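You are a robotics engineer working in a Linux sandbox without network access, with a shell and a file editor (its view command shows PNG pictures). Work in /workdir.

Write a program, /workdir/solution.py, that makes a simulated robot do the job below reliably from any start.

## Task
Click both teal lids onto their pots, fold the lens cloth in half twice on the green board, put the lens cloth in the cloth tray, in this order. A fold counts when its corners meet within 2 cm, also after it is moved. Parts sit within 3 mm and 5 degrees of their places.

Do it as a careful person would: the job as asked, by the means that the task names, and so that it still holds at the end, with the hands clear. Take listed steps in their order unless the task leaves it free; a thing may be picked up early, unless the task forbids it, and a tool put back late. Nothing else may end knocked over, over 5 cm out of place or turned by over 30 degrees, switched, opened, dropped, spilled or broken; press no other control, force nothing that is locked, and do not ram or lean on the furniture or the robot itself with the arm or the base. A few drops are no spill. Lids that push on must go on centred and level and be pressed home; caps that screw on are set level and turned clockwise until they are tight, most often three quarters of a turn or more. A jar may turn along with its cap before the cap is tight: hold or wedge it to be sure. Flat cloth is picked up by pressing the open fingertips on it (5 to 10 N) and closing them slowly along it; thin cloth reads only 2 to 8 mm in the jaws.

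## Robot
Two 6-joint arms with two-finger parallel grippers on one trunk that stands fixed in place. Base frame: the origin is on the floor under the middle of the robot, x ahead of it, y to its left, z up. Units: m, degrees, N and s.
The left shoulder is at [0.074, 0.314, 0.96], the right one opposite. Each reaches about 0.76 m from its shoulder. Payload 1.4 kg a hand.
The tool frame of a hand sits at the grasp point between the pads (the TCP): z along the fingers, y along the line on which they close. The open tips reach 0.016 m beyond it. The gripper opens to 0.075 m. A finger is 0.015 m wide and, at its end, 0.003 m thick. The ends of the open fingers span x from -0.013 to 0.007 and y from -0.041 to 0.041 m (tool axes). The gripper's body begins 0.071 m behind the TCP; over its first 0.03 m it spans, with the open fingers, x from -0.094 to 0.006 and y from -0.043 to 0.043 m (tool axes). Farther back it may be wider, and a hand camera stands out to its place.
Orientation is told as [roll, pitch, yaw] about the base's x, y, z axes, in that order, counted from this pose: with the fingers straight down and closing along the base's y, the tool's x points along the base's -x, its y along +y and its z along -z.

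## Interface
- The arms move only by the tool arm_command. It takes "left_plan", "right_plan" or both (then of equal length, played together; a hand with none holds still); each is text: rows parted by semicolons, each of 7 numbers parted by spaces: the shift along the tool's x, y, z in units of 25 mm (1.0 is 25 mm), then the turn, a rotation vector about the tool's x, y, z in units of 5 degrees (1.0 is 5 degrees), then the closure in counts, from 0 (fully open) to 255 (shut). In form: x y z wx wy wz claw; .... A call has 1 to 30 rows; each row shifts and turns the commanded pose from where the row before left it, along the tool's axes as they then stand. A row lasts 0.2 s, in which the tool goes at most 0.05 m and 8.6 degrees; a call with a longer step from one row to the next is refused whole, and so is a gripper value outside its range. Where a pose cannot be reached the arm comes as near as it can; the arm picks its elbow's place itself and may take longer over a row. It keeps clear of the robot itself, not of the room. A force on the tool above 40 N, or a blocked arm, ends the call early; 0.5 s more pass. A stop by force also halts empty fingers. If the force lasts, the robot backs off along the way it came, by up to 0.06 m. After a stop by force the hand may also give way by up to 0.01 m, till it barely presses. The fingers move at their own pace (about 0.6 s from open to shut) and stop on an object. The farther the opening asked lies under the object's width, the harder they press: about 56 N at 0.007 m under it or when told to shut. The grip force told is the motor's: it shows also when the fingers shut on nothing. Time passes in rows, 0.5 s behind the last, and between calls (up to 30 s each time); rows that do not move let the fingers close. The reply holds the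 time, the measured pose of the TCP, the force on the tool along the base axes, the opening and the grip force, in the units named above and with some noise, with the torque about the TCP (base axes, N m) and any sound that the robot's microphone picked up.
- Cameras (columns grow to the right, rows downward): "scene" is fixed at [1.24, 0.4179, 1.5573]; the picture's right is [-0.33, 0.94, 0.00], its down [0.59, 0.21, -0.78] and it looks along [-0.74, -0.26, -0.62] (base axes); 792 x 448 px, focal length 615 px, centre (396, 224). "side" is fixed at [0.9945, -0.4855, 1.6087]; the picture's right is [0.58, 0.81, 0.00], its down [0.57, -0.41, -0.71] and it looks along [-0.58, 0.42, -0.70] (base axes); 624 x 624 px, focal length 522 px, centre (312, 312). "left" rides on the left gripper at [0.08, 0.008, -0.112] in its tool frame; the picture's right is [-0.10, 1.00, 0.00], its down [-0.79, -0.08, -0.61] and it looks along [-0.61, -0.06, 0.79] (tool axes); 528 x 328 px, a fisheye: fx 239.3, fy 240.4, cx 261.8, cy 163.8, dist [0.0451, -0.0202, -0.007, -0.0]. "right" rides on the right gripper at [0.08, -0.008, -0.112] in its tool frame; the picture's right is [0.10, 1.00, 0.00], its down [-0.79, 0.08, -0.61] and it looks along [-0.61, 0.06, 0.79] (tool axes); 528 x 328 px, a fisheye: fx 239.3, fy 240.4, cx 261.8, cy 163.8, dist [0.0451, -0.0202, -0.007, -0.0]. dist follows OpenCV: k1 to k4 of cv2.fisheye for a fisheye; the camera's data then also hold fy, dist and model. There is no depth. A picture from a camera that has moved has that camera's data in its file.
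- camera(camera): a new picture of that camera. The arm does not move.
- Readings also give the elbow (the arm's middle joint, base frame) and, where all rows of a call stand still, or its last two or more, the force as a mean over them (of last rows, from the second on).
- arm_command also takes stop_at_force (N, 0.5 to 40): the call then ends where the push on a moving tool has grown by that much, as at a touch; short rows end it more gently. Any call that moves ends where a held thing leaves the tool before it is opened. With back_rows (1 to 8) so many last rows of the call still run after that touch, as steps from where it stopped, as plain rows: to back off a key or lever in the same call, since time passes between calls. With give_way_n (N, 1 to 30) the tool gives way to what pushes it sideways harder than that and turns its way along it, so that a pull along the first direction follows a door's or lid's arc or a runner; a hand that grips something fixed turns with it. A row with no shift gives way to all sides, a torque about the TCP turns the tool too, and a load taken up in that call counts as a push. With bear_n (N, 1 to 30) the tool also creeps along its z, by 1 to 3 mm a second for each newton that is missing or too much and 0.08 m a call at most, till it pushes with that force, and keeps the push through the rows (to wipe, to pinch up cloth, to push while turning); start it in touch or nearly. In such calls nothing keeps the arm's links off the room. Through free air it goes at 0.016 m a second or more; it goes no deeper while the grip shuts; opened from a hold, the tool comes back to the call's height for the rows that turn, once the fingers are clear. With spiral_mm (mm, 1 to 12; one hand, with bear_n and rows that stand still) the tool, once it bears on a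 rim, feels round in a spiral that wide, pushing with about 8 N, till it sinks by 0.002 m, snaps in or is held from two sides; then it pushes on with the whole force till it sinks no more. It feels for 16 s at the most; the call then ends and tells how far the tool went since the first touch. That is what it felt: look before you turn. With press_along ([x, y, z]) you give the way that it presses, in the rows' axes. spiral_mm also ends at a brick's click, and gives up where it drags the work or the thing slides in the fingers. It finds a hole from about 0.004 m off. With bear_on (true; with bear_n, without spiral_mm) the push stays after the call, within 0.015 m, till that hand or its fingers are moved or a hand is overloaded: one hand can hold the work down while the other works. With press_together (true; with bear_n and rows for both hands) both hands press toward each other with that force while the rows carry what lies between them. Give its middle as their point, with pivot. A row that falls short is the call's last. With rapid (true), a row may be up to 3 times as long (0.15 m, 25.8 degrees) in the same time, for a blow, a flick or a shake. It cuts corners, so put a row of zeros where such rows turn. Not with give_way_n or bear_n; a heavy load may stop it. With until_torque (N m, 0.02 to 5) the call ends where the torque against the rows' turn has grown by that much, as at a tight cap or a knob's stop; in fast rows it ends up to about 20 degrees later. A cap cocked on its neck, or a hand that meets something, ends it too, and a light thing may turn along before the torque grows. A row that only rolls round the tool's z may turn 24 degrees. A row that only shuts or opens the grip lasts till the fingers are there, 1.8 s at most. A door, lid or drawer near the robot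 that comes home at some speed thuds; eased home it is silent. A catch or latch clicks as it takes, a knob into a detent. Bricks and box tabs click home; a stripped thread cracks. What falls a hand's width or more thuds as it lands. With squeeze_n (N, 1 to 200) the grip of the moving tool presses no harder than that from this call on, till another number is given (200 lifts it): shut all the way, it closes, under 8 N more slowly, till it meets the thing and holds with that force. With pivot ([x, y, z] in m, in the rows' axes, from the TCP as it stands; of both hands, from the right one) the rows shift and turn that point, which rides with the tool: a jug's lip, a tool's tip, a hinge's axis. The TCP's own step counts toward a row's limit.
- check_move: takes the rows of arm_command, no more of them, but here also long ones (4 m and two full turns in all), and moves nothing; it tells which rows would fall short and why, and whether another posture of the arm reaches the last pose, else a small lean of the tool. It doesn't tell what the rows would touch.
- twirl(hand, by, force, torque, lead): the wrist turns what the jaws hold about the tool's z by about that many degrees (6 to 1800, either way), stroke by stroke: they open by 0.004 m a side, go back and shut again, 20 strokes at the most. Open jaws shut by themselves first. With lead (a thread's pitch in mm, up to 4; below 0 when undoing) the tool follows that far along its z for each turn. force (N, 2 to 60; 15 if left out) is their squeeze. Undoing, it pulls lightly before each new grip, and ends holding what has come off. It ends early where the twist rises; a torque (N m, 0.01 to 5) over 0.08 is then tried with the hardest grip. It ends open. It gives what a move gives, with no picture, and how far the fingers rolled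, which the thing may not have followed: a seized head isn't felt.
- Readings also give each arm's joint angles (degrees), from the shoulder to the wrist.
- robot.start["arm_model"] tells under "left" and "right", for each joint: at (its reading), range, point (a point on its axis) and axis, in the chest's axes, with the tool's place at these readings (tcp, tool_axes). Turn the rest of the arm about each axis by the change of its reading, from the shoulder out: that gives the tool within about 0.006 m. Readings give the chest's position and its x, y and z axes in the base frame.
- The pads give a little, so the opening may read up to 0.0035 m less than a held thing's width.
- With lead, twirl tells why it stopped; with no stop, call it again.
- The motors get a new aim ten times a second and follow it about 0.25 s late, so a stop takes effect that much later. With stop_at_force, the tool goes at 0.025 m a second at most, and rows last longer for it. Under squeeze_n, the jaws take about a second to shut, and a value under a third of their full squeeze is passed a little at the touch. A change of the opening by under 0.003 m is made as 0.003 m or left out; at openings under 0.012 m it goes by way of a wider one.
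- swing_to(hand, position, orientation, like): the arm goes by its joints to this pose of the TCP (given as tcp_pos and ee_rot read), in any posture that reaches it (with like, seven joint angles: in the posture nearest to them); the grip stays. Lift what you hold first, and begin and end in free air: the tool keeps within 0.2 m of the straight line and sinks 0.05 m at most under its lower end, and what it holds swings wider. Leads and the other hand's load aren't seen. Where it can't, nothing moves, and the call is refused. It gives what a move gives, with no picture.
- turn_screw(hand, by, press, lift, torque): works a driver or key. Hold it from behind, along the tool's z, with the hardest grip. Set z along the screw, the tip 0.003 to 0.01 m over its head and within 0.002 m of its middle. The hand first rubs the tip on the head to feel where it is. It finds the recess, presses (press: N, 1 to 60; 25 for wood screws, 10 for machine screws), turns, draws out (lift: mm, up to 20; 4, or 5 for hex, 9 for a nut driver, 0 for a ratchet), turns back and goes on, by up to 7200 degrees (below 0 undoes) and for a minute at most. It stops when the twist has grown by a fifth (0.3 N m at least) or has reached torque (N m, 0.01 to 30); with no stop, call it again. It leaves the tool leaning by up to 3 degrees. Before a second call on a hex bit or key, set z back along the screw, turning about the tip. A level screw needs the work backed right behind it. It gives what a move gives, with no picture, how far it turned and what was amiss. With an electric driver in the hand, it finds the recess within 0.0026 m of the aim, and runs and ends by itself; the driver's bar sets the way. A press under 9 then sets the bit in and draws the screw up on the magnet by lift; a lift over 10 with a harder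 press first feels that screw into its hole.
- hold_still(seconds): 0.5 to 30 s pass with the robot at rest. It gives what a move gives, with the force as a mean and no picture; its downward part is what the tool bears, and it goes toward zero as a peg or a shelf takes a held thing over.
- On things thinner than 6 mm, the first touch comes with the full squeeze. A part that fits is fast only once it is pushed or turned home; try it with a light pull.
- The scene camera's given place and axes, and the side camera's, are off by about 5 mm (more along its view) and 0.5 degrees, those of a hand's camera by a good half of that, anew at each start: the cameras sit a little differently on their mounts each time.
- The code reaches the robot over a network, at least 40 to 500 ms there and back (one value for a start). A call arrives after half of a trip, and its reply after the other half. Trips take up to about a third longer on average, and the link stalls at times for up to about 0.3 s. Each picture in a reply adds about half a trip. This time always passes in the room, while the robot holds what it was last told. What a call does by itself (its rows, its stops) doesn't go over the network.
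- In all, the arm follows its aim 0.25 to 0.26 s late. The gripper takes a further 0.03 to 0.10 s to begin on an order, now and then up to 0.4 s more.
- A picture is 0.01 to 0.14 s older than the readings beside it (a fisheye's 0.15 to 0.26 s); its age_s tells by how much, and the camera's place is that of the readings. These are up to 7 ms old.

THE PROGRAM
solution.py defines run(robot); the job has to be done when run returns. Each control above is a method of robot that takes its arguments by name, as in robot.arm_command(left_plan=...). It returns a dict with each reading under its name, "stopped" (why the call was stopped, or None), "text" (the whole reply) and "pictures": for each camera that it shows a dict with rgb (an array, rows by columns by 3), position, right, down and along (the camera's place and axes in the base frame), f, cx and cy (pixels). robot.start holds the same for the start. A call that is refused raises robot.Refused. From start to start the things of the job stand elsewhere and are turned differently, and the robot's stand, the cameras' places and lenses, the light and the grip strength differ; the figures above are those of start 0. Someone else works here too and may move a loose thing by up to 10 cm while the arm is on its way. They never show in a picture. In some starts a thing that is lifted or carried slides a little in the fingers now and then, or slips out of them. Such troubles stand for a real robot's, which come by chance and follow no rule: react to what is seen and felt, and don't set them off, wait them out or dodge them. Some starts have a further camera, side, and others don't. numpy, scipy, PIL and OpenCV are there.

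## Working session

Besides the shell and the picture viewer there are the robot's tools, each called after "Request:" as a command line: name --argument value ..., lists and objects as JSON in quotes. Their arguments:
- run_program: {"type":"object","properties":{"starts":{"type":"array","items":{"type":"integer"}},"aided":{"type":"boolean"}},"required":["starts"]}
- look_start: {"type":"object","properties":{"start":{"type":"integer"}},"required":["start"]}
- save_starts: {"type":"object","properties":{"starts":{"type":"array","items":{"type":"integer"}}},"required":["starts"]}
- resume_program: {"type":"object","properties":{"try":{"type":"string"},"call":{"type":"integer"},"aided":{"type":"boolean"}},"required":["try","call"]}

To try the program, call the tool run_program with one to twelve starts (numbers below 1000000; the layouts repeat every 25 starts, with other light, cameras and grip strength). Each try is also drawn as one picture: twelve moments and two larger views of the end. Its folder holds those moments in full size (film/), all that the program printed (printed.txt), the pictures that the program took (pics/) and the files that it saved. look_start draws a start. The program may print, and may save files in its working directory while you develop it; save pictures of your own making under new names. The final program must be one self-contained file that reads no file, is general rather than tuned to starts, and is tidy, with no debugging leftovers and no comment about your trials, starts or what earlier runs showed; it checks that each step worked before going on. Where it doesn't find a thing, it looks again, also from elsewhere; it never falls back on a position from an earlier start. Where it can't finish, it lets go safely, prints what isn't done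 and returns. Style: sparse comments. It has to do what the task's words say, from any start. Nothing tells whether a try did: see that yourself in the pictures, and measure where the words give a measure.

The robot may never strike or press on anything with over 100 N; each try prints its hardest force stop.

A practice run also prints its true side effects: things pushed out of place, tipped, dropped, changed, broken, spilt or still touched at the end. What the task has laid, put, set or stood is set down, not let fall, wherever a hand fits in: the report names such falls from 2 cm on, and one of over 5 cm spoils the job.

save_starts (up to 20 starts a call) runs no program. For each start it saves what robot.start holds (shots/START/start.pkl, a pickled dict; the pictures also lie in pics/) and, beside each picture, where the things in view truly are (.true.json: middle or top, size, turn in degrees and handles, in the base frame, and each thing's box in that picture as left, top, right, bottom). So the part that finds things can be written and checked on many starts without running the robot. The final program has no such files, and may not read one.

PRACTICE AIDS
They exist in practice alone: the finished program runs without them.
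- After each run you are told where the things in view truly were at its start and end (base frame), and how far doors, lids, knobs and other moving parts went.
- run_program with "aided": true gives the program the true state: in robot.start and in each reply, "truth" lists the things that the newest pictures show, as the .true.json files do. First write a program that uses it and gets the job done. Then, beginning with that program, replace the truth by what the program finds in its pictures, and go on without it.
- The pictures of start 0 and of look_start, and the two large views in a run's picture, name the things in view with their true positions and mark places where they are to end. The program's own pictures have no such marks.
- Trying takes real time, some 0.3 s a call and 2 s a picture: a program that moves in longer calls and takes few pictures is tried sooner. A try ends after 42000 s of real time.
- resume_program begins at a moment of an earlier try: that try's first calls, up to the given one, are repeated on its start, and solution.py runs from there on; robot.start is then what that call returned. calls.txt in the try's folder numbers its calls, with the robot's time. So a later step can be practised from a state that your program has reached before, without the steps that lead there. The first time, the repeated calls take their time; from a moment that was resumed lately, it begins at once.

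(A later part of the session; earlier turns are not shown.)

View /workdir/dev/s1.png

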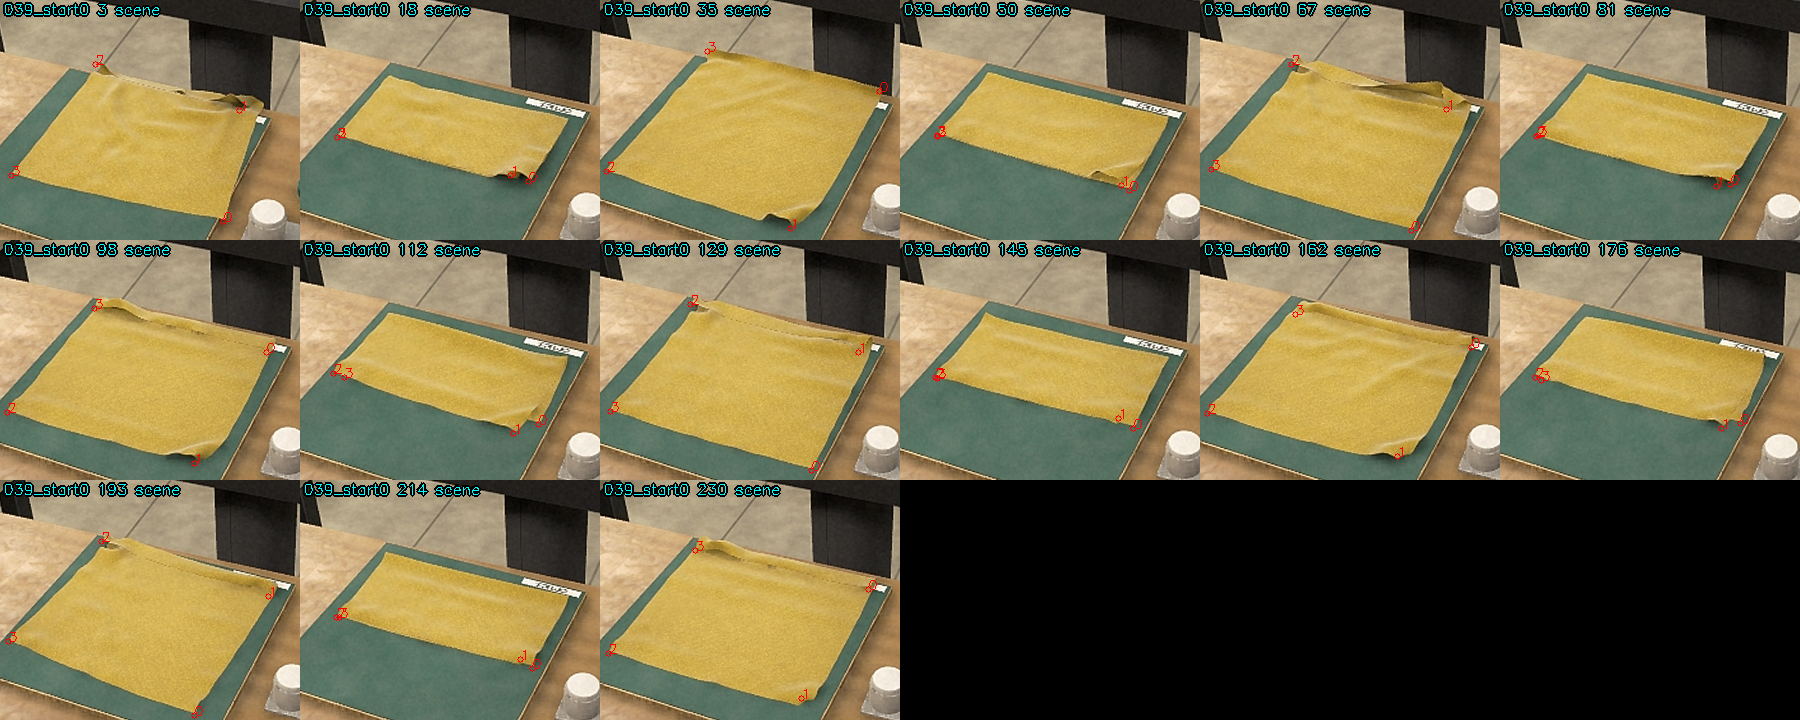

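```bash
cd /workdir/dev; ls . src; wc -l src/*; cat src/a_geo.py
```

```text
.:
b
build.sh
c1.png
c2.png
cal
cal.pkl
cal1.py
cal2.py
col1.py
crop.py
crops.py
dl.py
lg.py
s1.png
s2.png
sheet.py
show.py
src
t1.py
t10.py
t11.py
t12.py
t13.py
t14.py
t15.py
t2.py
t3.py
t4.py
t5.py
t6.py
t7.py
t8.py
t9.py
top.py
truths.py
z.py

src:
a_geo.py
b_robot.py
base0.py
c_lids.py
cam0.py
d_see.py
dbg.py
e_a.py
e_b.py
e_c.py
e_cal.py
e_cal2.py
e_d.py
e_d2.py
e_l.py
e_l2.py
e_p.py
e_p0.py
e_s.py
f_cloth.py
x_util.py
  325 src/a_geo.py
  246 src/b_robot.py
   81 src/base0.py
  347 src/c_lids.py
   28 src/cam0.py
   84 src/d_see.py
   57 src/dbg.py
   10 src/e_a.py
    7 src/e_b.py
   10 src/e_c.py
   17 src/e_cal.py
    9 src/e_cal2.py
   15 src/e_d.py
    5 src/e_d2.py
    5 src/e_l.py
   19 src/e_l2.py
    4 src/e_p.py
  104 src/e_p0.py
    7 src/e_s.py
  181 src/f_cloth.py
   47 src/x_util.py
 1608 total
"""Click both lids onto their pots, spread and fold the lens cloth twice, and lay it in its tray."""
import cv2
import numpy as np
from scipy import ndimage
from scipy.optimize import least_squares
from scipy.spatial.transform import Rotation

HANDS = ("left", "right")
OTHER = {"left": "right", "right": "left"}

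# Sizes of the bench and of the things on it, in metres.
TABLE_Z = 0.750
BOARD_Z = 0.762
BOARD_HALF = np.array([0.17, 0.18])

# The arm's geometry; the fingertips are given in the tool frame.
BASE = {"left": np.array([0.06, 0.3, 0.96]), "right": np.array([0.06, -0.3, 0.96])}
SHOULDER, UPPER_ARM, FOREARM, WRIST, ELBOW_ZERO = 0.02, 0.264, 0.2522, 0.074, 13.77
TOOL = np.array([0.044, 0.0, 0.1667])
TIP = np.array([-0.003, 0.0, 0.016])
FULL_WIDTH = 0.075
STIFFNESS = np.array([80, 80, 80, 10, 10, 10])  # N m a radian

UP = np.array([0.0, 0.0, 1.0])
DOWN = np.diag([-1.0, 1.0, -1.0])


class Trouble(Exception):
    """A step could not be done."""


# ---------------------------------------------------------------- geometry

def vec(*values):
    return np.array(values, float)


def norm(v):
    return np.linalg.norm(v, axis=-1)


def unit(v):
    v = np.asarray(v, float)
    return v / (norm(v)[..., None] + 1e-12)


def at(xy, z):
    return vec(xy[0], xy[1], z)


def across(v):
    return vec(-v[1], v[0])


def bearing(v):
    return np.degrees(np.arctan2(v[1], v[0]))


def toward(degrees):
    return vec(np.cos(np.radians(degrees)), np.sin(np.radians(degrees)))


def wrap(degrees, period=360):
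    return (degrees + period / 2) % period - period / 2


def rot_exp(v):
    return Rotation.from_rotvec(v).as_matrix()


def rot_log(R):
    return Rotation.from_matrix(R).as_rotvec()


def rot_x(degrees):
    c, s = toward(degrees)
    return np.array([[1, 0, 0], [0, c, -s], [0, s, c]])


def rot_y(degrees):
    c, s = toward(degrees)
    return np.array([[c, 0, s], [0, 1, 0], [-s, 0, c]])


def rot_z(degrees):
    c, s = toward(degrees)
    return np.array([[c, -s, 0], [s, c, 0], [0, 0, 1]])


def nearest_rotation(M):
    u, _, v = np.linalg.svd(np.asarray(M, float))
    return u @ v


def aim(yaw, tilt=0.0):
    """Tool axes with level jaws, the fingers leaning by tilt from straight down toward yaw."""
    return rot_z(yaw) @ rot_y(-tilt) @ DOWN


def heading(hand, p):
    return bearing(np.asarray(p)[:2] - BASE[hand][:2])


def forward(hand, q):
    """TCP pose for the joints (heading, shoulder, elbow, pitch, side, roll), and the links' ends."""
    joints = [vec(SHOULDER, 0, 0)]
    for length, angle in ((UPPER_ARM, q[1]), (FOREARM, q[1] + q[2] - ELBOW_ZERO), (WRIST, q[1] + q[2] + q[3])):
        c, s = toward(angle)
        joints.append(joints[-1] + length * vec(s, 0, c))
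    turn = rot_z(q[0])
    joints = BASE[hand] + np.array(joints) @ turn.T
    R = turn @ rot_y(q[1] + q[2] + q[3] - 180) @ rot_x(q[4]) @ rot_z(-q[5]) @ DOWN
    return joints[-1] + R @ TOOL, R, joints


def inverse(hand, p, R):
    """Joints for a TCP pose, and how much farther the arm could stretch."""
    w = p - R @ TOOL - BASE[hand]
    turn = np.arctan2(w[1], w[0])
    out, side = vec(np.cos(turn), np.sin(turn), 0), vec(-np.sin(turn), np.cos(turn), 0)
    pitch = np.arctan2(R[:, 2] @ out, R[2, 2]) % (2 * np.pi)
    lean = np.arcsin(np.clip(R[:, 2] @ side, -1, 1))
    r, u = w @ out - SHOULDER - WRIST * np.sin(pitch), w[2] - WRIST * np.cos(pitch)
    span = np.hypot(r, u)
    bend = np.arccos(np.clip((span ** 2 - UPPER_ARM ** 2 - FOREARM ** 2) / (2 * UPPER_ARM * FOREARM), -1, 1))
    shoulder = np.arctan2(r, u) - np.arctan2(FOREARM * np.sin(bend), UPPER_ARM + FOREARM * np.cos(bend))
    axis = UP * np.sin(pitch) - out * np.cos(pitch)
    roll = np.arctan2(R[:, 1] @ axis, -R[:, 0] @ axis)
    q = np.degrees([turn, shoulder, bend, pitch - shoulder - bend, lean, roll])
    return q + vec(0, 0, ELBOW_ZERO, -ELBOW_ZERO, 0, 0), UPPER_ARM + FOREARM - span


def leeway(hand, p, R):
    """Least distance from a limit of the arm, in degrees or millimetres; below 0 is out of reach."""
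    q, slack = inverse(hand, p, R)
    return min(slack * 1000 - 7, 112 - q[1], 168 - q[2], 84 - abs(q[3]), 82 - abs(q[4]), 110 - abs(q[5]))


def with_tip_at(p, R):
    return p - R @ TIP, R


def pushing(hand, p, R, force):
    """The pose to ask of the soft joints so that fingertips resting in this pose push with that force."""
    if not np.any(force):
        return p, R
    q = inverse(hand, p, R)[0]
    tips = np.array([P + Q @ TIP for P, Q, _ in (forward(hand, q + d) for d in 0.01 * np.eye(7, 6))])
    levers = (tips[:6] - tips[6]) / np.radians(0.01)
    return forward(hand, q + np.degrees(levers @ force / STIFFNESS))[:2]


def between(a, b, t):
    return a[0] + (b[0] - a[0]) * t, a[1] @ rot_exp(rot_log(a[1].T @ b[1]) * t)


def rows_needed(a, b, step, turn):
    angle = np.degrees(norm(rot_log(a[1].T @ b[1])))
    return max(1, int(np.ceil(max(norm(b[0] - a[0]) / step, angle / turn))))


class ArmModel:
    """Maps what the motors read to where the hand and its camera truly are."""

    # Joint offsets (degrees), sag (degrees a metre of lever), camera shift (mm), camera turn (degrees).
    USUAL = vec(0, 0, 0, 0, 0, 0, 1.8, 1.5, 2.2, 0, 0, 0, 0, 0, 0)
    SPREAD = vec(1.5, 1.5, 2, 3, 3, 4, 1, 1, 1, 2.5, 2.5, 2.5, 0.25, 0.25, 0.25)

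    def __init__(self, hand, start):
        self.hand = hand
        self.errors = self.USUAL.copy()
        model, picture = start["arm_model"][hand], View(start["pictures"][hand])
        p, R = np.add(model["tcp"], start["chest position"]), nearest_rotation(np.transpose(model["tool_axes"]))
        self.mount = R.T @ (picture.p - p), R.T @ picture.R

    def joint_errors(self, q):
        p, R, joints = forward(self.hand, q)
        out = toward(q[0])
        shoulder, elbow, wrist, load = (x[:2] @ out for x in (*joints[:3], p - 0.1 * R[:, 2]))
        levers = vec((elbow + load) / 2 - shoulder, load - elbow, load - wrist)
        return self.errors[:6] + np.r_[0, self.errors[6:9] * levers, 0, 0]

    def true(self, p, R):
        q = inverse(self.hand, p, R)[0]
        return forward(self.hand, q + self.joint_errors(q))[:2]

    def read(self, p, R):
        q = inverse(self.hand, p, R)[0]
        return forward(self.hand, q - self.joint_errors(q))[:2]

    def camera_mount(self):
        return self.mount[0] + self.errors[9:12] / 1000, rot_exp(np.radians(self.errors[12:])) @ self.mount[1]

    def true_tool(self, camera_p, camera_R):
        R = camera_R @ self.mount[1].T
        return self.true(camera_p - R @ self.mount[0], R)

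    def true_camera(self, camera_p, camera_R):
        p, R = self.true_tool(camera_p, camera_R)
        shift, turn = self.camera_mount()
        return p + R @ shift, R @ turn


# ---------------------------------------------------------------- pictures

class View:
    """A picture with its camera."""

    def __init__(self, picture):
        self.rgb = np.ascontiguousarray(picture["rgb"])
        self.height, self.width = self.rgb.shape[:2]
        self.p = np.array(picture["position"], float)
        self.R = nearest_rotation(np.transpose([picture["right"], picture["down"], picture["along"]]))
        self.told = self.p, self.R
        self.focal = vec(picture["f"], picture.get("fy", picture["f"]))
        self.centre = vec(picture["cx"], picture["cy"]) - 0.5
        self.fisheye = picture.get("model") == "fisheye"
        self.dist = np.array(picture.get("dist", np.zeros(4)), float)
        self.tool = None

    def bend(self, angle):
        q, k = angle * angle, self.dist
        return angle * (1 + q * (k[0] + q * (k[1] + q * (k[2] + q * k[3]))))

    def pixel(self, points):
        X = (np.asarray(points, float) - self.p) @ self.R
        if not self.fisheye:
            return X[..., :2] / np.maximum(X[..., 2:], 1e-3) * self.focal + self.centre
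        r = norm(X[..., :2]) + 1e-12
        scale = self.bend(np.minimum(np.arctan2(r, X[..., 2]), 1.45)) / r
        return X[..., :2] * scale[..., None] * self.focal + self.centre

    def own_rays(self, pixels):
        m = (np.asarray(pixels, float) - self.centre) / self.focal
        if not self.fisheye:
            return unit(np.concatenate([m, np.ones_like(m[..., :1])], -1))
        r = np.minimum(norm(m), 1.35) + 1e-12
        angle = r
        for _ in range(8):
            angle = angle + r - self.bend(angle)
        return np.concatenate([unit(m) * np.sin(angle)[..., None], np.cos(angle)[..., None]], -1)

    def rays(self, pixels):
        return self.own_rays(pixels) @ self.R.T

    def on_level(self, pixels, z):
        d = self.rays(pixels)
        return self.p + d * ((z - self.p[2]) / np.minimum(d[..., 2], -1e-3))[..., None]

    def inside(self, pixels, border=2):
        ok = np.all((pixels >= border) & (pixels <= vec(self.width, self.height) - 1 - border), -1)
        return ok & (norm((pixels - self.centre) / self.focal) < 1.08) if self.fisheye else ok

    def sample(self, image, pixels):
        pixels = np.asarray(pixels)
        return ndimage.map_coordinates(image, [pixels[..., 1], pixels[..., 0]], order=1, mode="nearest")

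    def smooth(self, sigma=0.7):
        return cv2.GaussianBlur(self.rgb.astype(np.float32), (0, 0), sigma)


def hues(image):
    """Log ratios of green to red and of blue to green."""
    logs = np.log(np.asarray(image, np.float32) + 6)
    return logs[..., 1] - logs[..., 0], logs[..., 2] - logs[..., 1]


class Plan:
    """A level grid on which pictures are redrawn as seen from straight above."""

    def __init__(self, low, high, cell):
        self.low, self.cell = np.asarray(low, float), cell
        self.shape = tuple(np.ceil((np.asarray(high) - self.low) / cell).astype(int)[::-1])
        self.xy = self.place(np.indices(self.shape)[::-1].transpose(1, 2, 0))

    def place(self, cells):
        return self.low + np.asarray(cells) * self.cell

    def index(self, xy):
        return (np.asarray(xy) - self.low) / self.cell

    def draw(self, view, image, z):
        pixels = view.pixel(np.dstack([self.xy, np.zeros(self.shape) + z])).astype(np.float32)
        return cv2.remap(image, pixels, None, cv2.INTER_LINEAR), view.inside(pixels)


def blobs(mask, least):
    """Connected parts of a mask with at least so many cells, the largest first."""
    count, labels, stats, _ = cv2.connectedComponentsWithStats(mask.astype(np.uint8))
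    order = sorted(range(1, count), key=lambda k: -stats[k, 4])
    return [labels == k for k in order if stats[k, 4] >= least]


def outline(mask):
    return max(cv2.findContours(mask.astype(np.uint8), cv2.RETR_EXTERNAL, cv2.CHAIN_APPROX_NONE)[0], key=len)[:, 0]


def disc(radius):
    return cv2.getStructuringElement(cv2.MORPH_ELLIPSE, (2 * radius + 1, 2 * radius + 1))


def opened(mask, radius):
    return cv2.morphologyEx(mask.astype(np.uint8), cv2.MORPH_OPEN, disc(radius)) > 0


def closed(mask, radius):
    return cv2.morphologyEx(mask.astype(np.uint8), cv2.MORPH_CLOSE, disc(radius)) > 0


def edge_points(view, mask, level, reach=4):
    """Sub-pixel outline of a mask where level falls, with the colours inside and outside of it."""
    points = outline(mask).astype(float)
    along = unit(np.roll(points, -4, 0) - np.roll(points, 4, 0))
    outward = np.c_[-along[:, 1], along[:, 0]]
    steps = np.arange(-reach, reach + 0.01, 0.25)
    profile = view.sample(level, points[:, None] + steps[:, None] * outward[:, None])
    middle = (profile[:, :4].mean(1) + profile[:, -4:].mean(1)) / 2
    i, n = np.maximum((profile < middle[:, None]).argmax(1), 1), np.arange(len(points))
    part = np.clip((profile[n, i - 1] - middle) / (profile[n, i - 1] - profile[n, i] + 1e-9), 0, 1)
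    points = points + outward * (steps[i - 1] + 0.25 * part)[:, None]
    image = view.smooth()
    inner, outer = (np.stack([view.sample(image[..., k], points + s * reach * outward) for k in range(3)], -1)
                    for s in (-1, 1))
    keep = view.inside(points, reach)
    return points[keep], inner[keep], outer[keep]
```

```bash
cd /workdir/dev; cat src/b_robot.py
```

```text
# ---------------------------------------------------------------- the robot

class Arms:
    """Moves the hands through true poses and takes pictures with corrected cameras."""

    def __init__(self, robot):
        self.robot = robot
        self.reply = robot.start
        self.models = {hand: ArmModel(hand, robot.start) for hand in HANDS}
        self.fixed = [name for name in robot.start["pictures"] if name not in HANDS]
        self.fixed_poses = {}
        self.asked = {hand: self.reading(hand) for hand in HANDS}
        self.opening = {hand: FULL_WIDTH if self.width(hand) > 0.07 else 0.0 for hand in HANDS}
        self.push = {hand: np.zeros(3) for hand in HANDS}
        self.heard = ""

    def reading(self, hand):
        turn = Rotation.from_euler("xyz", self.reply[hand + "_ee_rot"], degrees=True).as_matrix()
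        return np.array(self.reply[hand + "_tcp_pos"], float), turn @ DOWN

    def pose(self, hand):
        return self.models[hand].true(*self.reading(hand))

    def aimed(self, hand):
        return self.models[hand].true(*self.asked[hand])

    def tip(self, hand):
        p, R = self.pose(hand)
        return p + R @ TIP

    def width(self, hand):
        return self.reply[hand + "_width"]

    def force(self, hand):
        return np.array(self.reply.get(hand + "_mean force", self.reply[hand + "_force"]), float)

    def correct(self, name, view):
        if name in HANDS:
            view.tool = self.models[name].true_tool(*view.told)
            view.p, view.R = self.models[name].true_camera(*view.told)
        elif name in self.fixed_poses:
            view.p, view.R = self.fixed_poses[name]
        return view

    def look(self, name):
        return self.correct(name, View(self.robot.camera(camera=name)["pictures"][name]))

    def send(self, rows, **options):
        plans = {hand + "_plan": ";".join(
            " ".join(f"{v:.4f}" for v in np.r_[shift / 0.025, np.degrees(turn) / 5])
            + f" {round(255 * (1 - opening / FULL_WIDTH))}" for shift, turn, opening in steps)
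            for hand, steps in rows.items()}
        self.reply = self.robot.arm_command(**plans, **options)
        self.heard += str(self.reply.get("heard", ""))
        for hand, steps in rows.items():
            self.opening[hand] = steps[-1][2]
            if self.reply["stopped"] or "bear_n" in options:
                self.asked[hand], self.push[hand] = self.reading(hand), np.zeros(3)
        return self.reply["stopped"]

    def follow(self, paths, **options):
        """Play lists of (position, axes, opening), one row each; returns why it stopped, if it did."""
        now, steps = {hand: self.asked[hand] for hand in paths}, []
        for row in zip(*paths.values()):
            ends = {hand: self.models[hand].read(*goal[:2]) for hand, goal in zip(paths, row)}
            count = max(rows_needed(now[hand], ends[hand], 0.049, 8.4) for hand in paths)
            steps += [{hand: (*between(now[hand], ends[hand], i / count), goal[2]) for hand, goal in zip(paths, row)}
                      for i in range(1, count + 1)]
            now = ends
        now = dict(self.asked)
        for first in range(0, len(steps), 30):
            rows = {hand: [] for hand in paths}
            for step in steps[first:first + 30]:
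                for hand, (P, Q, opening) in step.items():
                    p, R = now[hand]
                    rows[hand].append((R.T @ (P - p), rot_log(R.T @ Q), opening))
                    now[hand] = P, Q
            stopped = self.send(rows, **options)
            if stopped:
                break
        for hand in paths:
            # The commanded pose is not told, so its estimate is drawn toward the readings.
            off = norm(now[hand][0] - self.reading(hand)[0]) + 1e-6
            trust = 1.0 if stopped or "bear_n" in options else max(0.25, 1 - 0.003 / off)
            self.asked[hand] = between(now[hand], self.reading(hand), trust)
        return stopped

    def move(self, goals, step=0.04, turn=7.5, rest=0, **options):
        """Straight legs through goals, which hold for each hand a list of (position, axes[, opening])."""
        paths = {hand: [] for hand in goals}
        now = {hand: (*self.aimed(hand), self.opening[hand]) for hand in goals}
        for leg in zip(*goals.values()):
            count = max(rows_needed(now[hand], goal, step, turn) for hand, goal in zip(goals, leg))
            for hand, goal in zip(goals, leg):
                opening = goal[2] if len(goal) > 2 else now[hand][2]
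                paths[hand] += [(*between(now[hand], goal, i / count), opening) for i in range(1, count + 1)]
                now[hand] = (goal[0], goal[1], opening)
        return self.follow({hand: path + path[-1:] * rest for hand, path in paths.items()}, **options)

    def go(self, hand, *goals, **options):
        return self.move({hand: goals}, **options)

    def settle(self, goals, within=0.001, tries=3):
        """Make up for what the soft joints leave the hands short of their poses."""
        for _ in range(tries):
            rows = {}
            for hand, goal in goals.items():
                (p, R), (P, Q) = self.reading(hand), self.models[hand].read(*goal[:2])
                shift, turn = R.T @ (P - p), rot_log(R.T @ Q)
                if within < norm(shift) < 0.03:
                    rows[hand] = [(0.85 * shift, 0.6 * turn.clip(-0.05, 0.05), self.opening[hand])]
            if not rows or self.send(rows):
                break
        for hand in goals:
            self.asked[hand] = self.reading(hand)

    def grip(self, openings, rows=1, **options):
        """Change the openings evenly over so many rows, with the arms still."""
        still = np.zeros(3)
        return self.send({hand: [(still, still, w) for w in np.linspace(self.opening[hand], width, rows + 1)[1:]]
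                          for hand, width in openings.items()}, **options)

    def press(self, forces, pace=1.5, rest=1):
        """Change the force with which fingertips push on what they touch, by pace newtons a row."""
        forces = {hand: np.zeros(3) + force for hand, force in forces.items()}
        count = min(28, 1 + int(max(norm(force - self.push[hand]) for hand, force in forces.items()) / pace))
        rows = {}
        for hand, force in forces.items():
            ramp = list(np.linspace(self.push[hand], force, count + 1)) + [force] * rest
            poses = [pushing(hand, *self.asked[hand], f) for f in ramp]
            rows[hand] = [(R.T @ (P - p), rot_log(R.T @ Q), self.opening[hand])
                          for (p, R), (P, Q) in zip(poses, poses[1:])]
            self.push[hand] = force
        return self.send(rows)

    def swing(self, goals, rest=0):
        """Go to poses along straight lines in the joints, which keeps within their ranges."""
        joints = {hand: (inverse(hand, *self.aimed(hand))[0], inverse(hand, *goal[:2])[0])
                  for hand, goal in goals.items()}

        def sweep(count):
            return {hand: [forward(hand, a + (b - a) * t)[:2] for t in np.linspace(0, 1, count + 1)]
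                    for hand, (a, b) in joints.items()}

        paths = sweep(max(rows_needed(a, b, 0.045 / 8, 7.8 / 8)
                          for path in sweep(8).values() for a, b in zip(path, path[1:])))
        openings = {hand: goal[2] if len(goal) > 2 else self.opening[hand] for hand, goal in goals.items()}
        return self.follow({hand: [(*pose, openings[hand]) for pose in path[1:] + path[-1:] * rest]
                            for hand, path in paths.items()})

    def park(self, *hands):
        """Draw hands back beside the trunk, out of the cameras' way."""
        self.swing({hand: forward(hand, vec(25 if hand == "left" else -25, -22, 118, 58, 0, 0))[:2] for hand in hands})


# ---------------------------------------------------------------- the board and calibration

BENCH = Plan((0.2, -0.8), (0.9, 0.85), 0.003)


class Board:
    half = BOARD_HALF

    def __init__(self, centre, yaw):
        self.centre, self.yaw = np.asarray(centre, float), yaw

    def local(self, xy):
        return (np.asarray(xy)[..., :2] - self.centre) @ rot_z(self.yaw)[:2, :2]

    def place(self, local):
        return self.centre + np.asarray(local) @ rot_z(self.yaw)[:2, :2].T

    def beyond(self, xy):
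        return (np.abs(self.local(xy)) - self.half).max(-1)

    def height(self, xy):
        return np.where(self.beyond(xy) < 0, BOARD_Z, TABLE_Z)

    def misfit(self, p, rays):
        """Angles by which rays from p miss the board's edge."""
        steep = np.maximum(-rays[:, 2], 0.05)
        reach = (p[2] - BOARD_Z) / steep
        return self.beyond(p + rays * reach[:, None]) / reach * np.sqrt(steep)


def rough_board(view):
    image, seen = BENCH.draw(view, view.smooth(), BOARD_Z)
    for part in blobs(opened((hues(image)[0] > 0.09) & seen, 4), 0.06 / BENCH.cell ** 2):
        centre, size, angle = cv2.minAreaRect(outline(part))
        if np.all(np.abs(np.array(size) * BENCH.cell - 0.35) < 0.06):
            return Board(BENCH.place(centre), wrap(angle, 90))
    return None


def board_edge(view, board):
    """Rays, in the camera's axes, to where the board's green top meets the wood."""
    image = view.smooth()
    grid = np.indices(image.shape[:2])[::-1].transpose(1, 2, 0)
    near = board.beyond(view.on_level(grid, BOARD_Z)) < 0.08
    parts = blobs(opened((hues(image)[0] > 0.08) & near, 1), 500)
    if not parts:
        return np.zeros((0, 3))
    points, inner, outer = edge_points(view, parts[0], image[..., 1] - image[..., 0])
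    return view.own_rays(points[(hues(inner)[0] > 0.1) & (hues(outer)[0] < -0.09)][::3])


def calibrate(arms, board):
    """Fit the arms' and cameras' errors, and the board's place, to pictures of the board's edge."""
    postures = ((8, 25, 80, 62, -16, -55), (4, 12, 105, 35, -12, -65), (0, 40, 62, 62, 0, 0),
                (-4, 22, 96, 35, 5, 68), (-12, 8, 95, 54, 21, 50), (0, 16, 88, 62, -4, 0))
    shots = []
    for hand in ("right", "left"):
        mirror = vec(1, 1, 1, 1, 1, 1) if hand == "right" else vec(-1, 1, 1, 1, -1, -1)
        for posture in postures:
            q = mirror * posture + vec(heading(hand, board.centre), 0, 0, 0, 0, 0)
            arms.swing({hand: forward(hand, q)[:2]}, rest=2)
            shots.append((hand, arms.look(hand)))
        arms.park(hand)
    fixed = [(name, arms.look(name)) for name in arms.fixed]
    edges = [board_edge(view, board) for _, view in shots + fixed]

    def unpack(x):
        for k, hand in enumerate(HANDS):
            arms.models[hand].errors = ArmModel.USUAL + ArmModel.SPREAD * x[3 + 15 * k:18 + 15 * k]
        for k, (name, view) in enumerate(fixed):
            shift, turn = x[33 + 6 * k:39 + 6 * k].reshape(2, 3)
            arms.fixed_poses[name] = (view.told[0] + view.told[1] @ (shift * vec(0.005, 0.005, 0.01)),
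                                      rot_exp(np.radians(0.5 * turn)) @ view.told[1])
        return Board(board.centre + 0.02 * x[:2], board.yaw + 3 * x[2])

    def misfits(x):
        fitted = unpack(x)
        views = [arms.correct(name, view) for name, view in shots + fixed]
        return [fitted.misfit(view.p, rays @ view.R.T) * view.focal[0] for view, rays in zip(views, edges)]

    def cost(x, scale):
        pixels = np.concatenate(misfits(x))
        return np.r_[0.35 * np.sign(pixels) * scale * np.sqrt(np.log1p((pixels / scale) ** 2)), x]

    x = np.zeros(33 + 6 * len(fixed))
    for scale in (12, 3, 1.2):
        x = least_squares(cost, x, args=(scale,), max_nfev=12, ftol=1e-3).x
    good = [len(m) > 30 and np.mean(np.abs(m) < 3) > 0.6 for m in misfits(x)]
    return unpack(x), all(sum(g for g, (name, _) in zip(good, shots) if name == hand) >= 5 for hand in HANDS)
```

```bash
cd /workdir/dev; cat src/d_see.py src/f_cloth.py
```

```text
# ---------------------------------------------------------------- seeing the cloth

TOP = Plan((0.2, -0.76), (0.86, 0.76), 0.002)


def cloth_map(view, board):
    """Cells of TOP that a picture shows as cloth, and those that it shows as bare board or wood."""
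    beyond = board.beyond(TOP.xy)
    image, seen = TOP.draw(view, view.smooth(0.6), board.height(TOP.xy) + 0.002)
    r, g, b = image.transpose(2, 0, 1)
    tint = np.dstack([r - (g + b) / 2, 0.866 * (g - b)]) / (image.max(-1) + 8)[..., None]
    hue, strength = np.degrees(np.arctan2(tint[..., 1], tint[..., 0])), norm(tint)
    warm = seen & (hue > 20) & (hue < 66) & (strength > 0.2)

    def usual(cells, otherwise):
        return np.median(tint[cells], 0) if cells.sum() > 200 else otherwise

    def off(colour, palest, deepest):
        share = np.clip(tint @ colour / (colour @ colour), palest, deepest)
        return norm(tint - share[..., None] * colour)

    wood = usual(warm & (beyond > 0.01) & (strength < np.quantile(strength[warm], 0.97)) & (
        np.abs(board.local(TOP.xy)[..., 0]) < 0.3), 0.38 * toward(36))
    yellow = usual(opened(warm & (hue > bearing(wood) + 4) & (strength > norm(wood) + 0.1), 2),
                   0.58 * toward(bearing(wood) + 11))
    from_cloth, from_wood = off(yellow, 0.55, 1.4), off(wood, 0.1, 1.7)
    on_board = (hue > 20) & (hue < 72) & (strength > 0.17)
    cloth = seen & np.where(beyond < -0.005, on_board, (from_cloth < from_wood) & (from_cloth < 0.09))
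    green = (hue > 80) & (strength > 0.1) & (beyond < 0.005) & (g > 40)
    return cloth, seen & ~cloth & (green | (from_wood < 0.06) & (r > 60) & (strength > 0.12))


class Shape:
    """The cloth's outline from above; what any picture shows as bare is left out."""

    def __init__(self, maps):
        cloth, bare = (np.any(parts, 0) for parts in zip(*maps))
        parts = blobs(opened(ndimage.binary_fill_holes(closed(opened(cloth & ~bare, 1), 2)), 2), 0.004 / TOP.cell ** 2)
        if not parts:
            raise Trouble("the cloth could not be found")
        self.mask = parts[0]
        self.area = self.mask.sum() * TOP.cell ** 2
        self.middle = TOP.xy[self.mask].mean(0)
        points = ndimage.gaussian_filter1d(TOP.place(outline(self.mask)), 1.2, axis=0, mode="wrap")[::-1]
        run = np.r_[0, np.cumsum(norm(np.diff(points, axis=0)))]
        self.rim = np.c_[tuple(np.interp(np.arange(0, run[-1], TOP.cell), run, points[:, k]) for k in (0, 1))]
    def along(self, index, length):
        return self.rim[int(round(index + length / TOP.cell)) % len(self.rim)]

    def tips(self):
        ahead, behind = (unit(np.roll(self.rim, k, 0) - self.rim) for k in (-12, 12))
        convex = ahead[:, 0] * behind[:, 1] > ahead[:, 1] * behind[:, 0]
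        sharp = np.where(convex, (ahead * behind).sum(1), -1)
        peaks = (sharp == ndimage.maximum_filter1d(sharp, 21, mode="wrap")) & (sharp > -0.7)
        return [Tip(self.rim, i) for i in np.flatnonzero(peaks)]


def fit_line(points):
    """A point of the line through these points, and its direction from the first to the last."""
    middle = points.mean(0)
    way = np.linalg.svd(points - middle, full_matrices=False)[2][0]
    return middle, way * np.sign(way @ (points[-1] - points[0]))


def meeting(a, b):
    return a[0] + a[1] * ((b[0] - a[0]) @ across(b[1])) / (a[1] @ across(b[1]) + 1e-9)


class Tip:
    """A point of the outline, with the ways its two edges leave it and how far they run straight."""

    def __init__(self, rim, index):
        self.index = index
        sides = [rim[(index + sense * np.arange(len(rim) // 2)) % len(rim)] for sense in (1, -1)]
        lines = [fit_line(side[4:20]) for side in sides]
        self.ways = [line[1] for line in lines]
        self.angle = np.degrees(np.arccos(np.clip(self.ways[0] @ self.ways[1], -1, 1)))
        self.inward = unit(self.ways[0] + self.ways[1])
        self.place = meeting(*lines) if norm(meeting(*lines) - rim[index]) < 0.01 else rim[index]
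        self.runs = [TOP.cell * next((k for k in range(8, len(side)) if np.abs(
            (side[3:k] - side[3]) @ across(unit(side[k] - side[3]))).max() > 0.003 + k * TOP.cell / 40), len(side))
            for side in sides]


# ---------------------------------------------------------------- handling the cloth

def leaning(hand, p, yaw):
    """Pose with the fingertips at p and that yaw, leaning outward no more than reach asks."""
    out = heading(hand, p)
    roll = rot_z(np.clip(wrap(yaw - out), -100, 100))
    poses = [with_tip_at(p, rot_z(out) @ rot_y(-tilt) @ roll @ DOWN) for tilt in np.r_[0:100:2.5, 0:-40:-2.5]]
    return max(poses, key=lambda pose: min(leeway(hand, *pose), 4))


def touching(p, R):
    """Pose in which the lowest edge of the fingers' ends lies at p."""
    return p - R @ (TIP + vec(min(0.01, -R[2, 0] * 0.07), 0, 0)), R


def pinch_aim(hand, p, ridge, turn=0.0):
    """Axes in reach with level jaws, which pinch up a ridge as near that bearing as can be and can then turn."""
    out = heading(hand, p)
    yaws = ridge + np.arange(-180, 180, 7.5)
    costs = (np.abs(wrap(yaws - ridge, 180)) + np.maximum(np.abs(wrap(yaws + turn - out)) - 90, 0)
             + np.abs(wrap(yaws - out)) / 100)
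    for yaw in yaws[np.argsort(costs)]:
        for tilt in np.arange(0, 33, 2.5):
            if all(leeway(hand, *touching(p + rise * UP, aim(yaw, tilt))) > 1 for rise in (0, 0.03)):
                return aim(yaw, tilt)
    return None


class Slip(Trouble):
    """The cloth is not held or does not lie as meant; another try may do better."""


class Cloth:
    """Pinches, carries and lays the cloth. A hand's pull is the bearing along which the cloth leaves it."""

    OPEN = 0.035

    def __init__(self, arms, board):
        self.arms, self.board = arms, board
        self.twist = {}

    def see(self):
        shape = Shape([cloth_map(self.arms.look(name), self.board) for name in self.arms.fixed])
        return shape

    def spot(self, x, y, height):
        return at(self.board.place((x, y)), BOARD_Z + height)

    def holds(self, hand):
        return self.arms.width(hand) > 0.0005

    def pinch(self, targets, width=0.04, force=7):
        """targets hold for each hand the place, the ridge's bearing, and the pull now and later."""
        arms, places, aims = self.arms, {}, {}
        for hand, (xy, ridge, pull, later) in targets.items():
            places[hand] = at(xy, self.board.height(xy))
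            aims[hand] = pinch_aim(hand, places[hand], ridge, later - pull)
            if aims[hand] is None:
                raise Slip("the cloth is out of reach")
        yaws = {hand: bearing(R[:, 1]) - 90 for hand, R in aims.items()}

        def above(rise):
            return {hand: touching(p + rise * UP, aims[hand]) for hand, p in places.items()}

        arms.swing({hand: (*leaning(hand, p + 0.1 * UP, yaws[hand]), width) for hand, p in places.items()})
        arms.move({hand: [pose] for hand, pose in above(0.02).items()}, step=0.03, rest=1)
        arms.settle(above(0.016), 0.0015, 2)
        arms.move({hand: [pose] for hand, pose in above(0.003).items()}, step=0.008)
        for _ in range(4):
            arms.press({hand: -force * UP for hand in targets})
            if not arms.grip({hand: 0.0 for hand in targets}, 4, squeeze_n=200):
                break
            print('  closing stopped', [arms.width(h) for h in targets])  # DEBUG
            arms.opening.update({hand: arms.width(hand) for hand in targets})
            arms.press({hand: 0 for hand in targets})
        for h in targets if VERBOSE else (): print(f'[{arms.robot.n}] t{arms.robot.t} pinch', h, 'yaw', round(yaws[h]), 'want', round(targets[h][1]), 'tilt', round(np.degrees(np.arccos(-aims[h][2,2]))), 'off', mm(arms.pose(h)[0] - above(0)[h][0]), np.round(arms.force(h)), 'w', arms.width(h))  # DEBUG
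        arms.press({hand: 0 for hand in targets}, pace=4, rest=0)
        self.twist.update({hand: yaws[hand] - target[2] for hand, target in targets.items()})
        arms.move({hand: [pose] for hand, pose in above(0.02).items()}, step=0.01, rest=1)
        self.check()

    def check(self):
        if not all(self.holds(hand) for hand in self.twist):
            raise Slip("the cloth is not in the fingers")

    def carry(self, paths, step=0.03, rest=0):
        """paths hold for each hand a list of the fingertips' places and pulls."""
        self.arms.move({hand: [leaning(hand, p, pull + self.twist[hand]) for p, pull in path]
                        for hand, path in paths.items()}, step=step, rest=rest)
        self.check()

    def carry_taut(self, path, span, **options):
        """Both hands keep span apart; path lists their middle and the bearing from the right to the left one."""
        self.carry({hand: [(p + sense * at(toward(way), 0) * span / 2, way + 90 + 90 * sense) for p, way in path]
                    for hand, sense in (("left", 1), ("right", -1))}, **options)

    def let_go(self, *hands):
        arms = self.arms
        arms.grip({hand: self.OPEN for hand in hands}, 3)
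        arms.move({hand: [leaning(hand, arms.tip(hand) + 0.08 * UP, bearing(arms.aimed(hand)[1][:, 1]) - 90)]
                   for hand in hands}, step=0.03)
        for hand in hands:
            self.twist.pop(hand, None)
        arms.park(*hands)

    def pinch_edge(self, shape):
        """The right hand takes an edge a little way from a corner, so that the cloth will hang askew."""
        tip = min(shape.tips(), key=lambda tip: norm(tip.place) + max(abs(tip.angle - 90) - 12, 0) / 100)
        side = int(np.argmax(tip.runs))
        sense, length = 1 - 2 * side, np.clip(tip.runs[side] - 0.01, 0.08, 0.1)
        way = unit(shape.along(tip.index, sense * length) - tip.place)
        pull = bearing(way) + sense * 50
        print('  corner', mm(tip.place), round(tip.angle), mm(tip.runs), 'side', side, 'pull', round(pull))  # DEBUG
        self.pinch({"right": (tip.place + length * way + 0.027 * sense * across(way), pull, pull, 90)})

    def trail(self):
        """Hang the cloth from the right hand and draw it over the board; returns the corner that trails."""
        arms, depth = self.arms, -0.09
        for _ in range(3):
            here, pull = arms.tip("right"), bearing(arms.aimed("right")[1][:, 1]) - 90 - self.twist["right"]
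            start, way = self.spot(depth, 0.13, 0.41), self.board.yaw + 90
            self.carry({"right": [(at(here + (start - here) * t, z), pull) for t, z in ((0, 0.88), (0.15, 1.05), (0.4, 1.17))]})
            arms.swing({"right": leaning("right", start, way + self.twist["right"])}, rest=3)
            note(self, 'hang')  # DEBUG
            self.carry({"right": [(self.spot(depth, y, z), way) for y, z in (
                (0.13, 0.37), (0.08, 0.33), (-0.02, 0.27), (-0.1, 0.19), (-0.18, 0.11), (-0.26, 0.04))]}, rest=1)
            note(self, 'trail')  # DEBUG
            held = arms.tip("right")[:2]
            tip = max(self.see().tips(), key=lambda tip: (tip.place - held) @ toward(way))
            x = self.board.local(tip.place)[0]
            print('  tail', mm(tip.place), round(tip.angle), mm(tip.runs), 'from hand', mm(norm(tip.place - held)), 'x', mm(x))  # DEBUG
            if x > -0.16 and pinch_aim("left", at(tip.place, BOARD_Z), 0) is not None:
                return tip
            depth = np.clip(depth - 0.09 - x, -0.17, 0)
        raise Slip("no corner came within reach")

    def lay(self, span, length, end):
        """Lift the cloth taut between the hands and trail it toward the robot, so that they end at that depth."""
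        left, right = self.arms.tip("left"), self.arms.tip("right")
        middle, way, yaw = (left + right) / 2, bearing(left - right), self.board.yaw + 90
        height = length + 0.03
        far = min(end + 1.3 * height, 0.17)
        self.carry_taut([(middle + 0.3 * length * UP, way), (middle + 0.8 * length * UP, way + 0.3 * wrap(yaw - way)),
                         (self.spot((far + end) / 2, 0, height + 0.01), yaw), (self.spot(far, 0, height), yaw)], span, rest=3)
        VERBOSE and note(self, 'taut')  # DEBUG
        self.carry_taut([(self.spot(far + (end - far) * t, 0, height + (0.01 - height) * t), yaw)
                         for t in (0.25, 0.5, 0.75, 1)], span, rest=1)

    def span(self):
        return norm(self.arms.tip("left") - self.arms.tip("right"))

    def spread(self):
        self.pinch_edge(self.see())
        tip = self.trail()
        pull = bearing(tip.inward)
        self.pinch({"left": (tip.place + 0.035 * tip.inward, pull + 90, pull, -90)}, 0.035)
        self.lay(self.span() + 0.012, 0.24, -0.18)
        self.let_go("right")
        note(self, 'triangle')  # DEBUG
        held = self.arms.tip("left")[:2]
        tip = max(self.see().tips(), key=lambda tip: self.board.local(tip.place)[0])
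        pull = bearing(held - tip.place)
        print('  apex', mm(tip.place), round(tip.angle), mm(tip.runs), 'from hand', mm(norm(tip.place - held)))  # DEBUG
        self.pinch({"right": (tip.place + 0.035 * tip.inward, bearing(tip.inward), pull, 90)}, 0.035)
        self.lay(self.span() + 0.008, 0.29, -0.19)
        self.let_go(*HANDS)
        note(self, 'flat')  # DEBUG

    def halve(self):
        tips = sorted(self.see().tips(), key=lambda tip: -self.board.local(tip.place)[0])[:2]
        right, left = sorted((tip.place for tip in tips), key=lambda p: p[1])
        side, way = norm(left - right), unit(left - right)
        print('  far corners', mm(left), mm(right), mm(side), [(round(t.angle), mm(t.runs)) for t in tips])  # DEBUG
        middle, line = (left + right) / 2 + across(way) * side / 2, bearing(way)
        self.pinch({hand: (middle + sense * way * (side / 2 - 0.025), line, line + 90 + 90 * sense, -90 * sense)
                    for hand, sense in (("left", 1), ("right", -1))}, 0.05)
        self.lay(self.span() + 0.008, side / 2 - 0.02, -0.13)
        self.let_go(*HANDS)
        note(self, 'half')  # DEBUG
```

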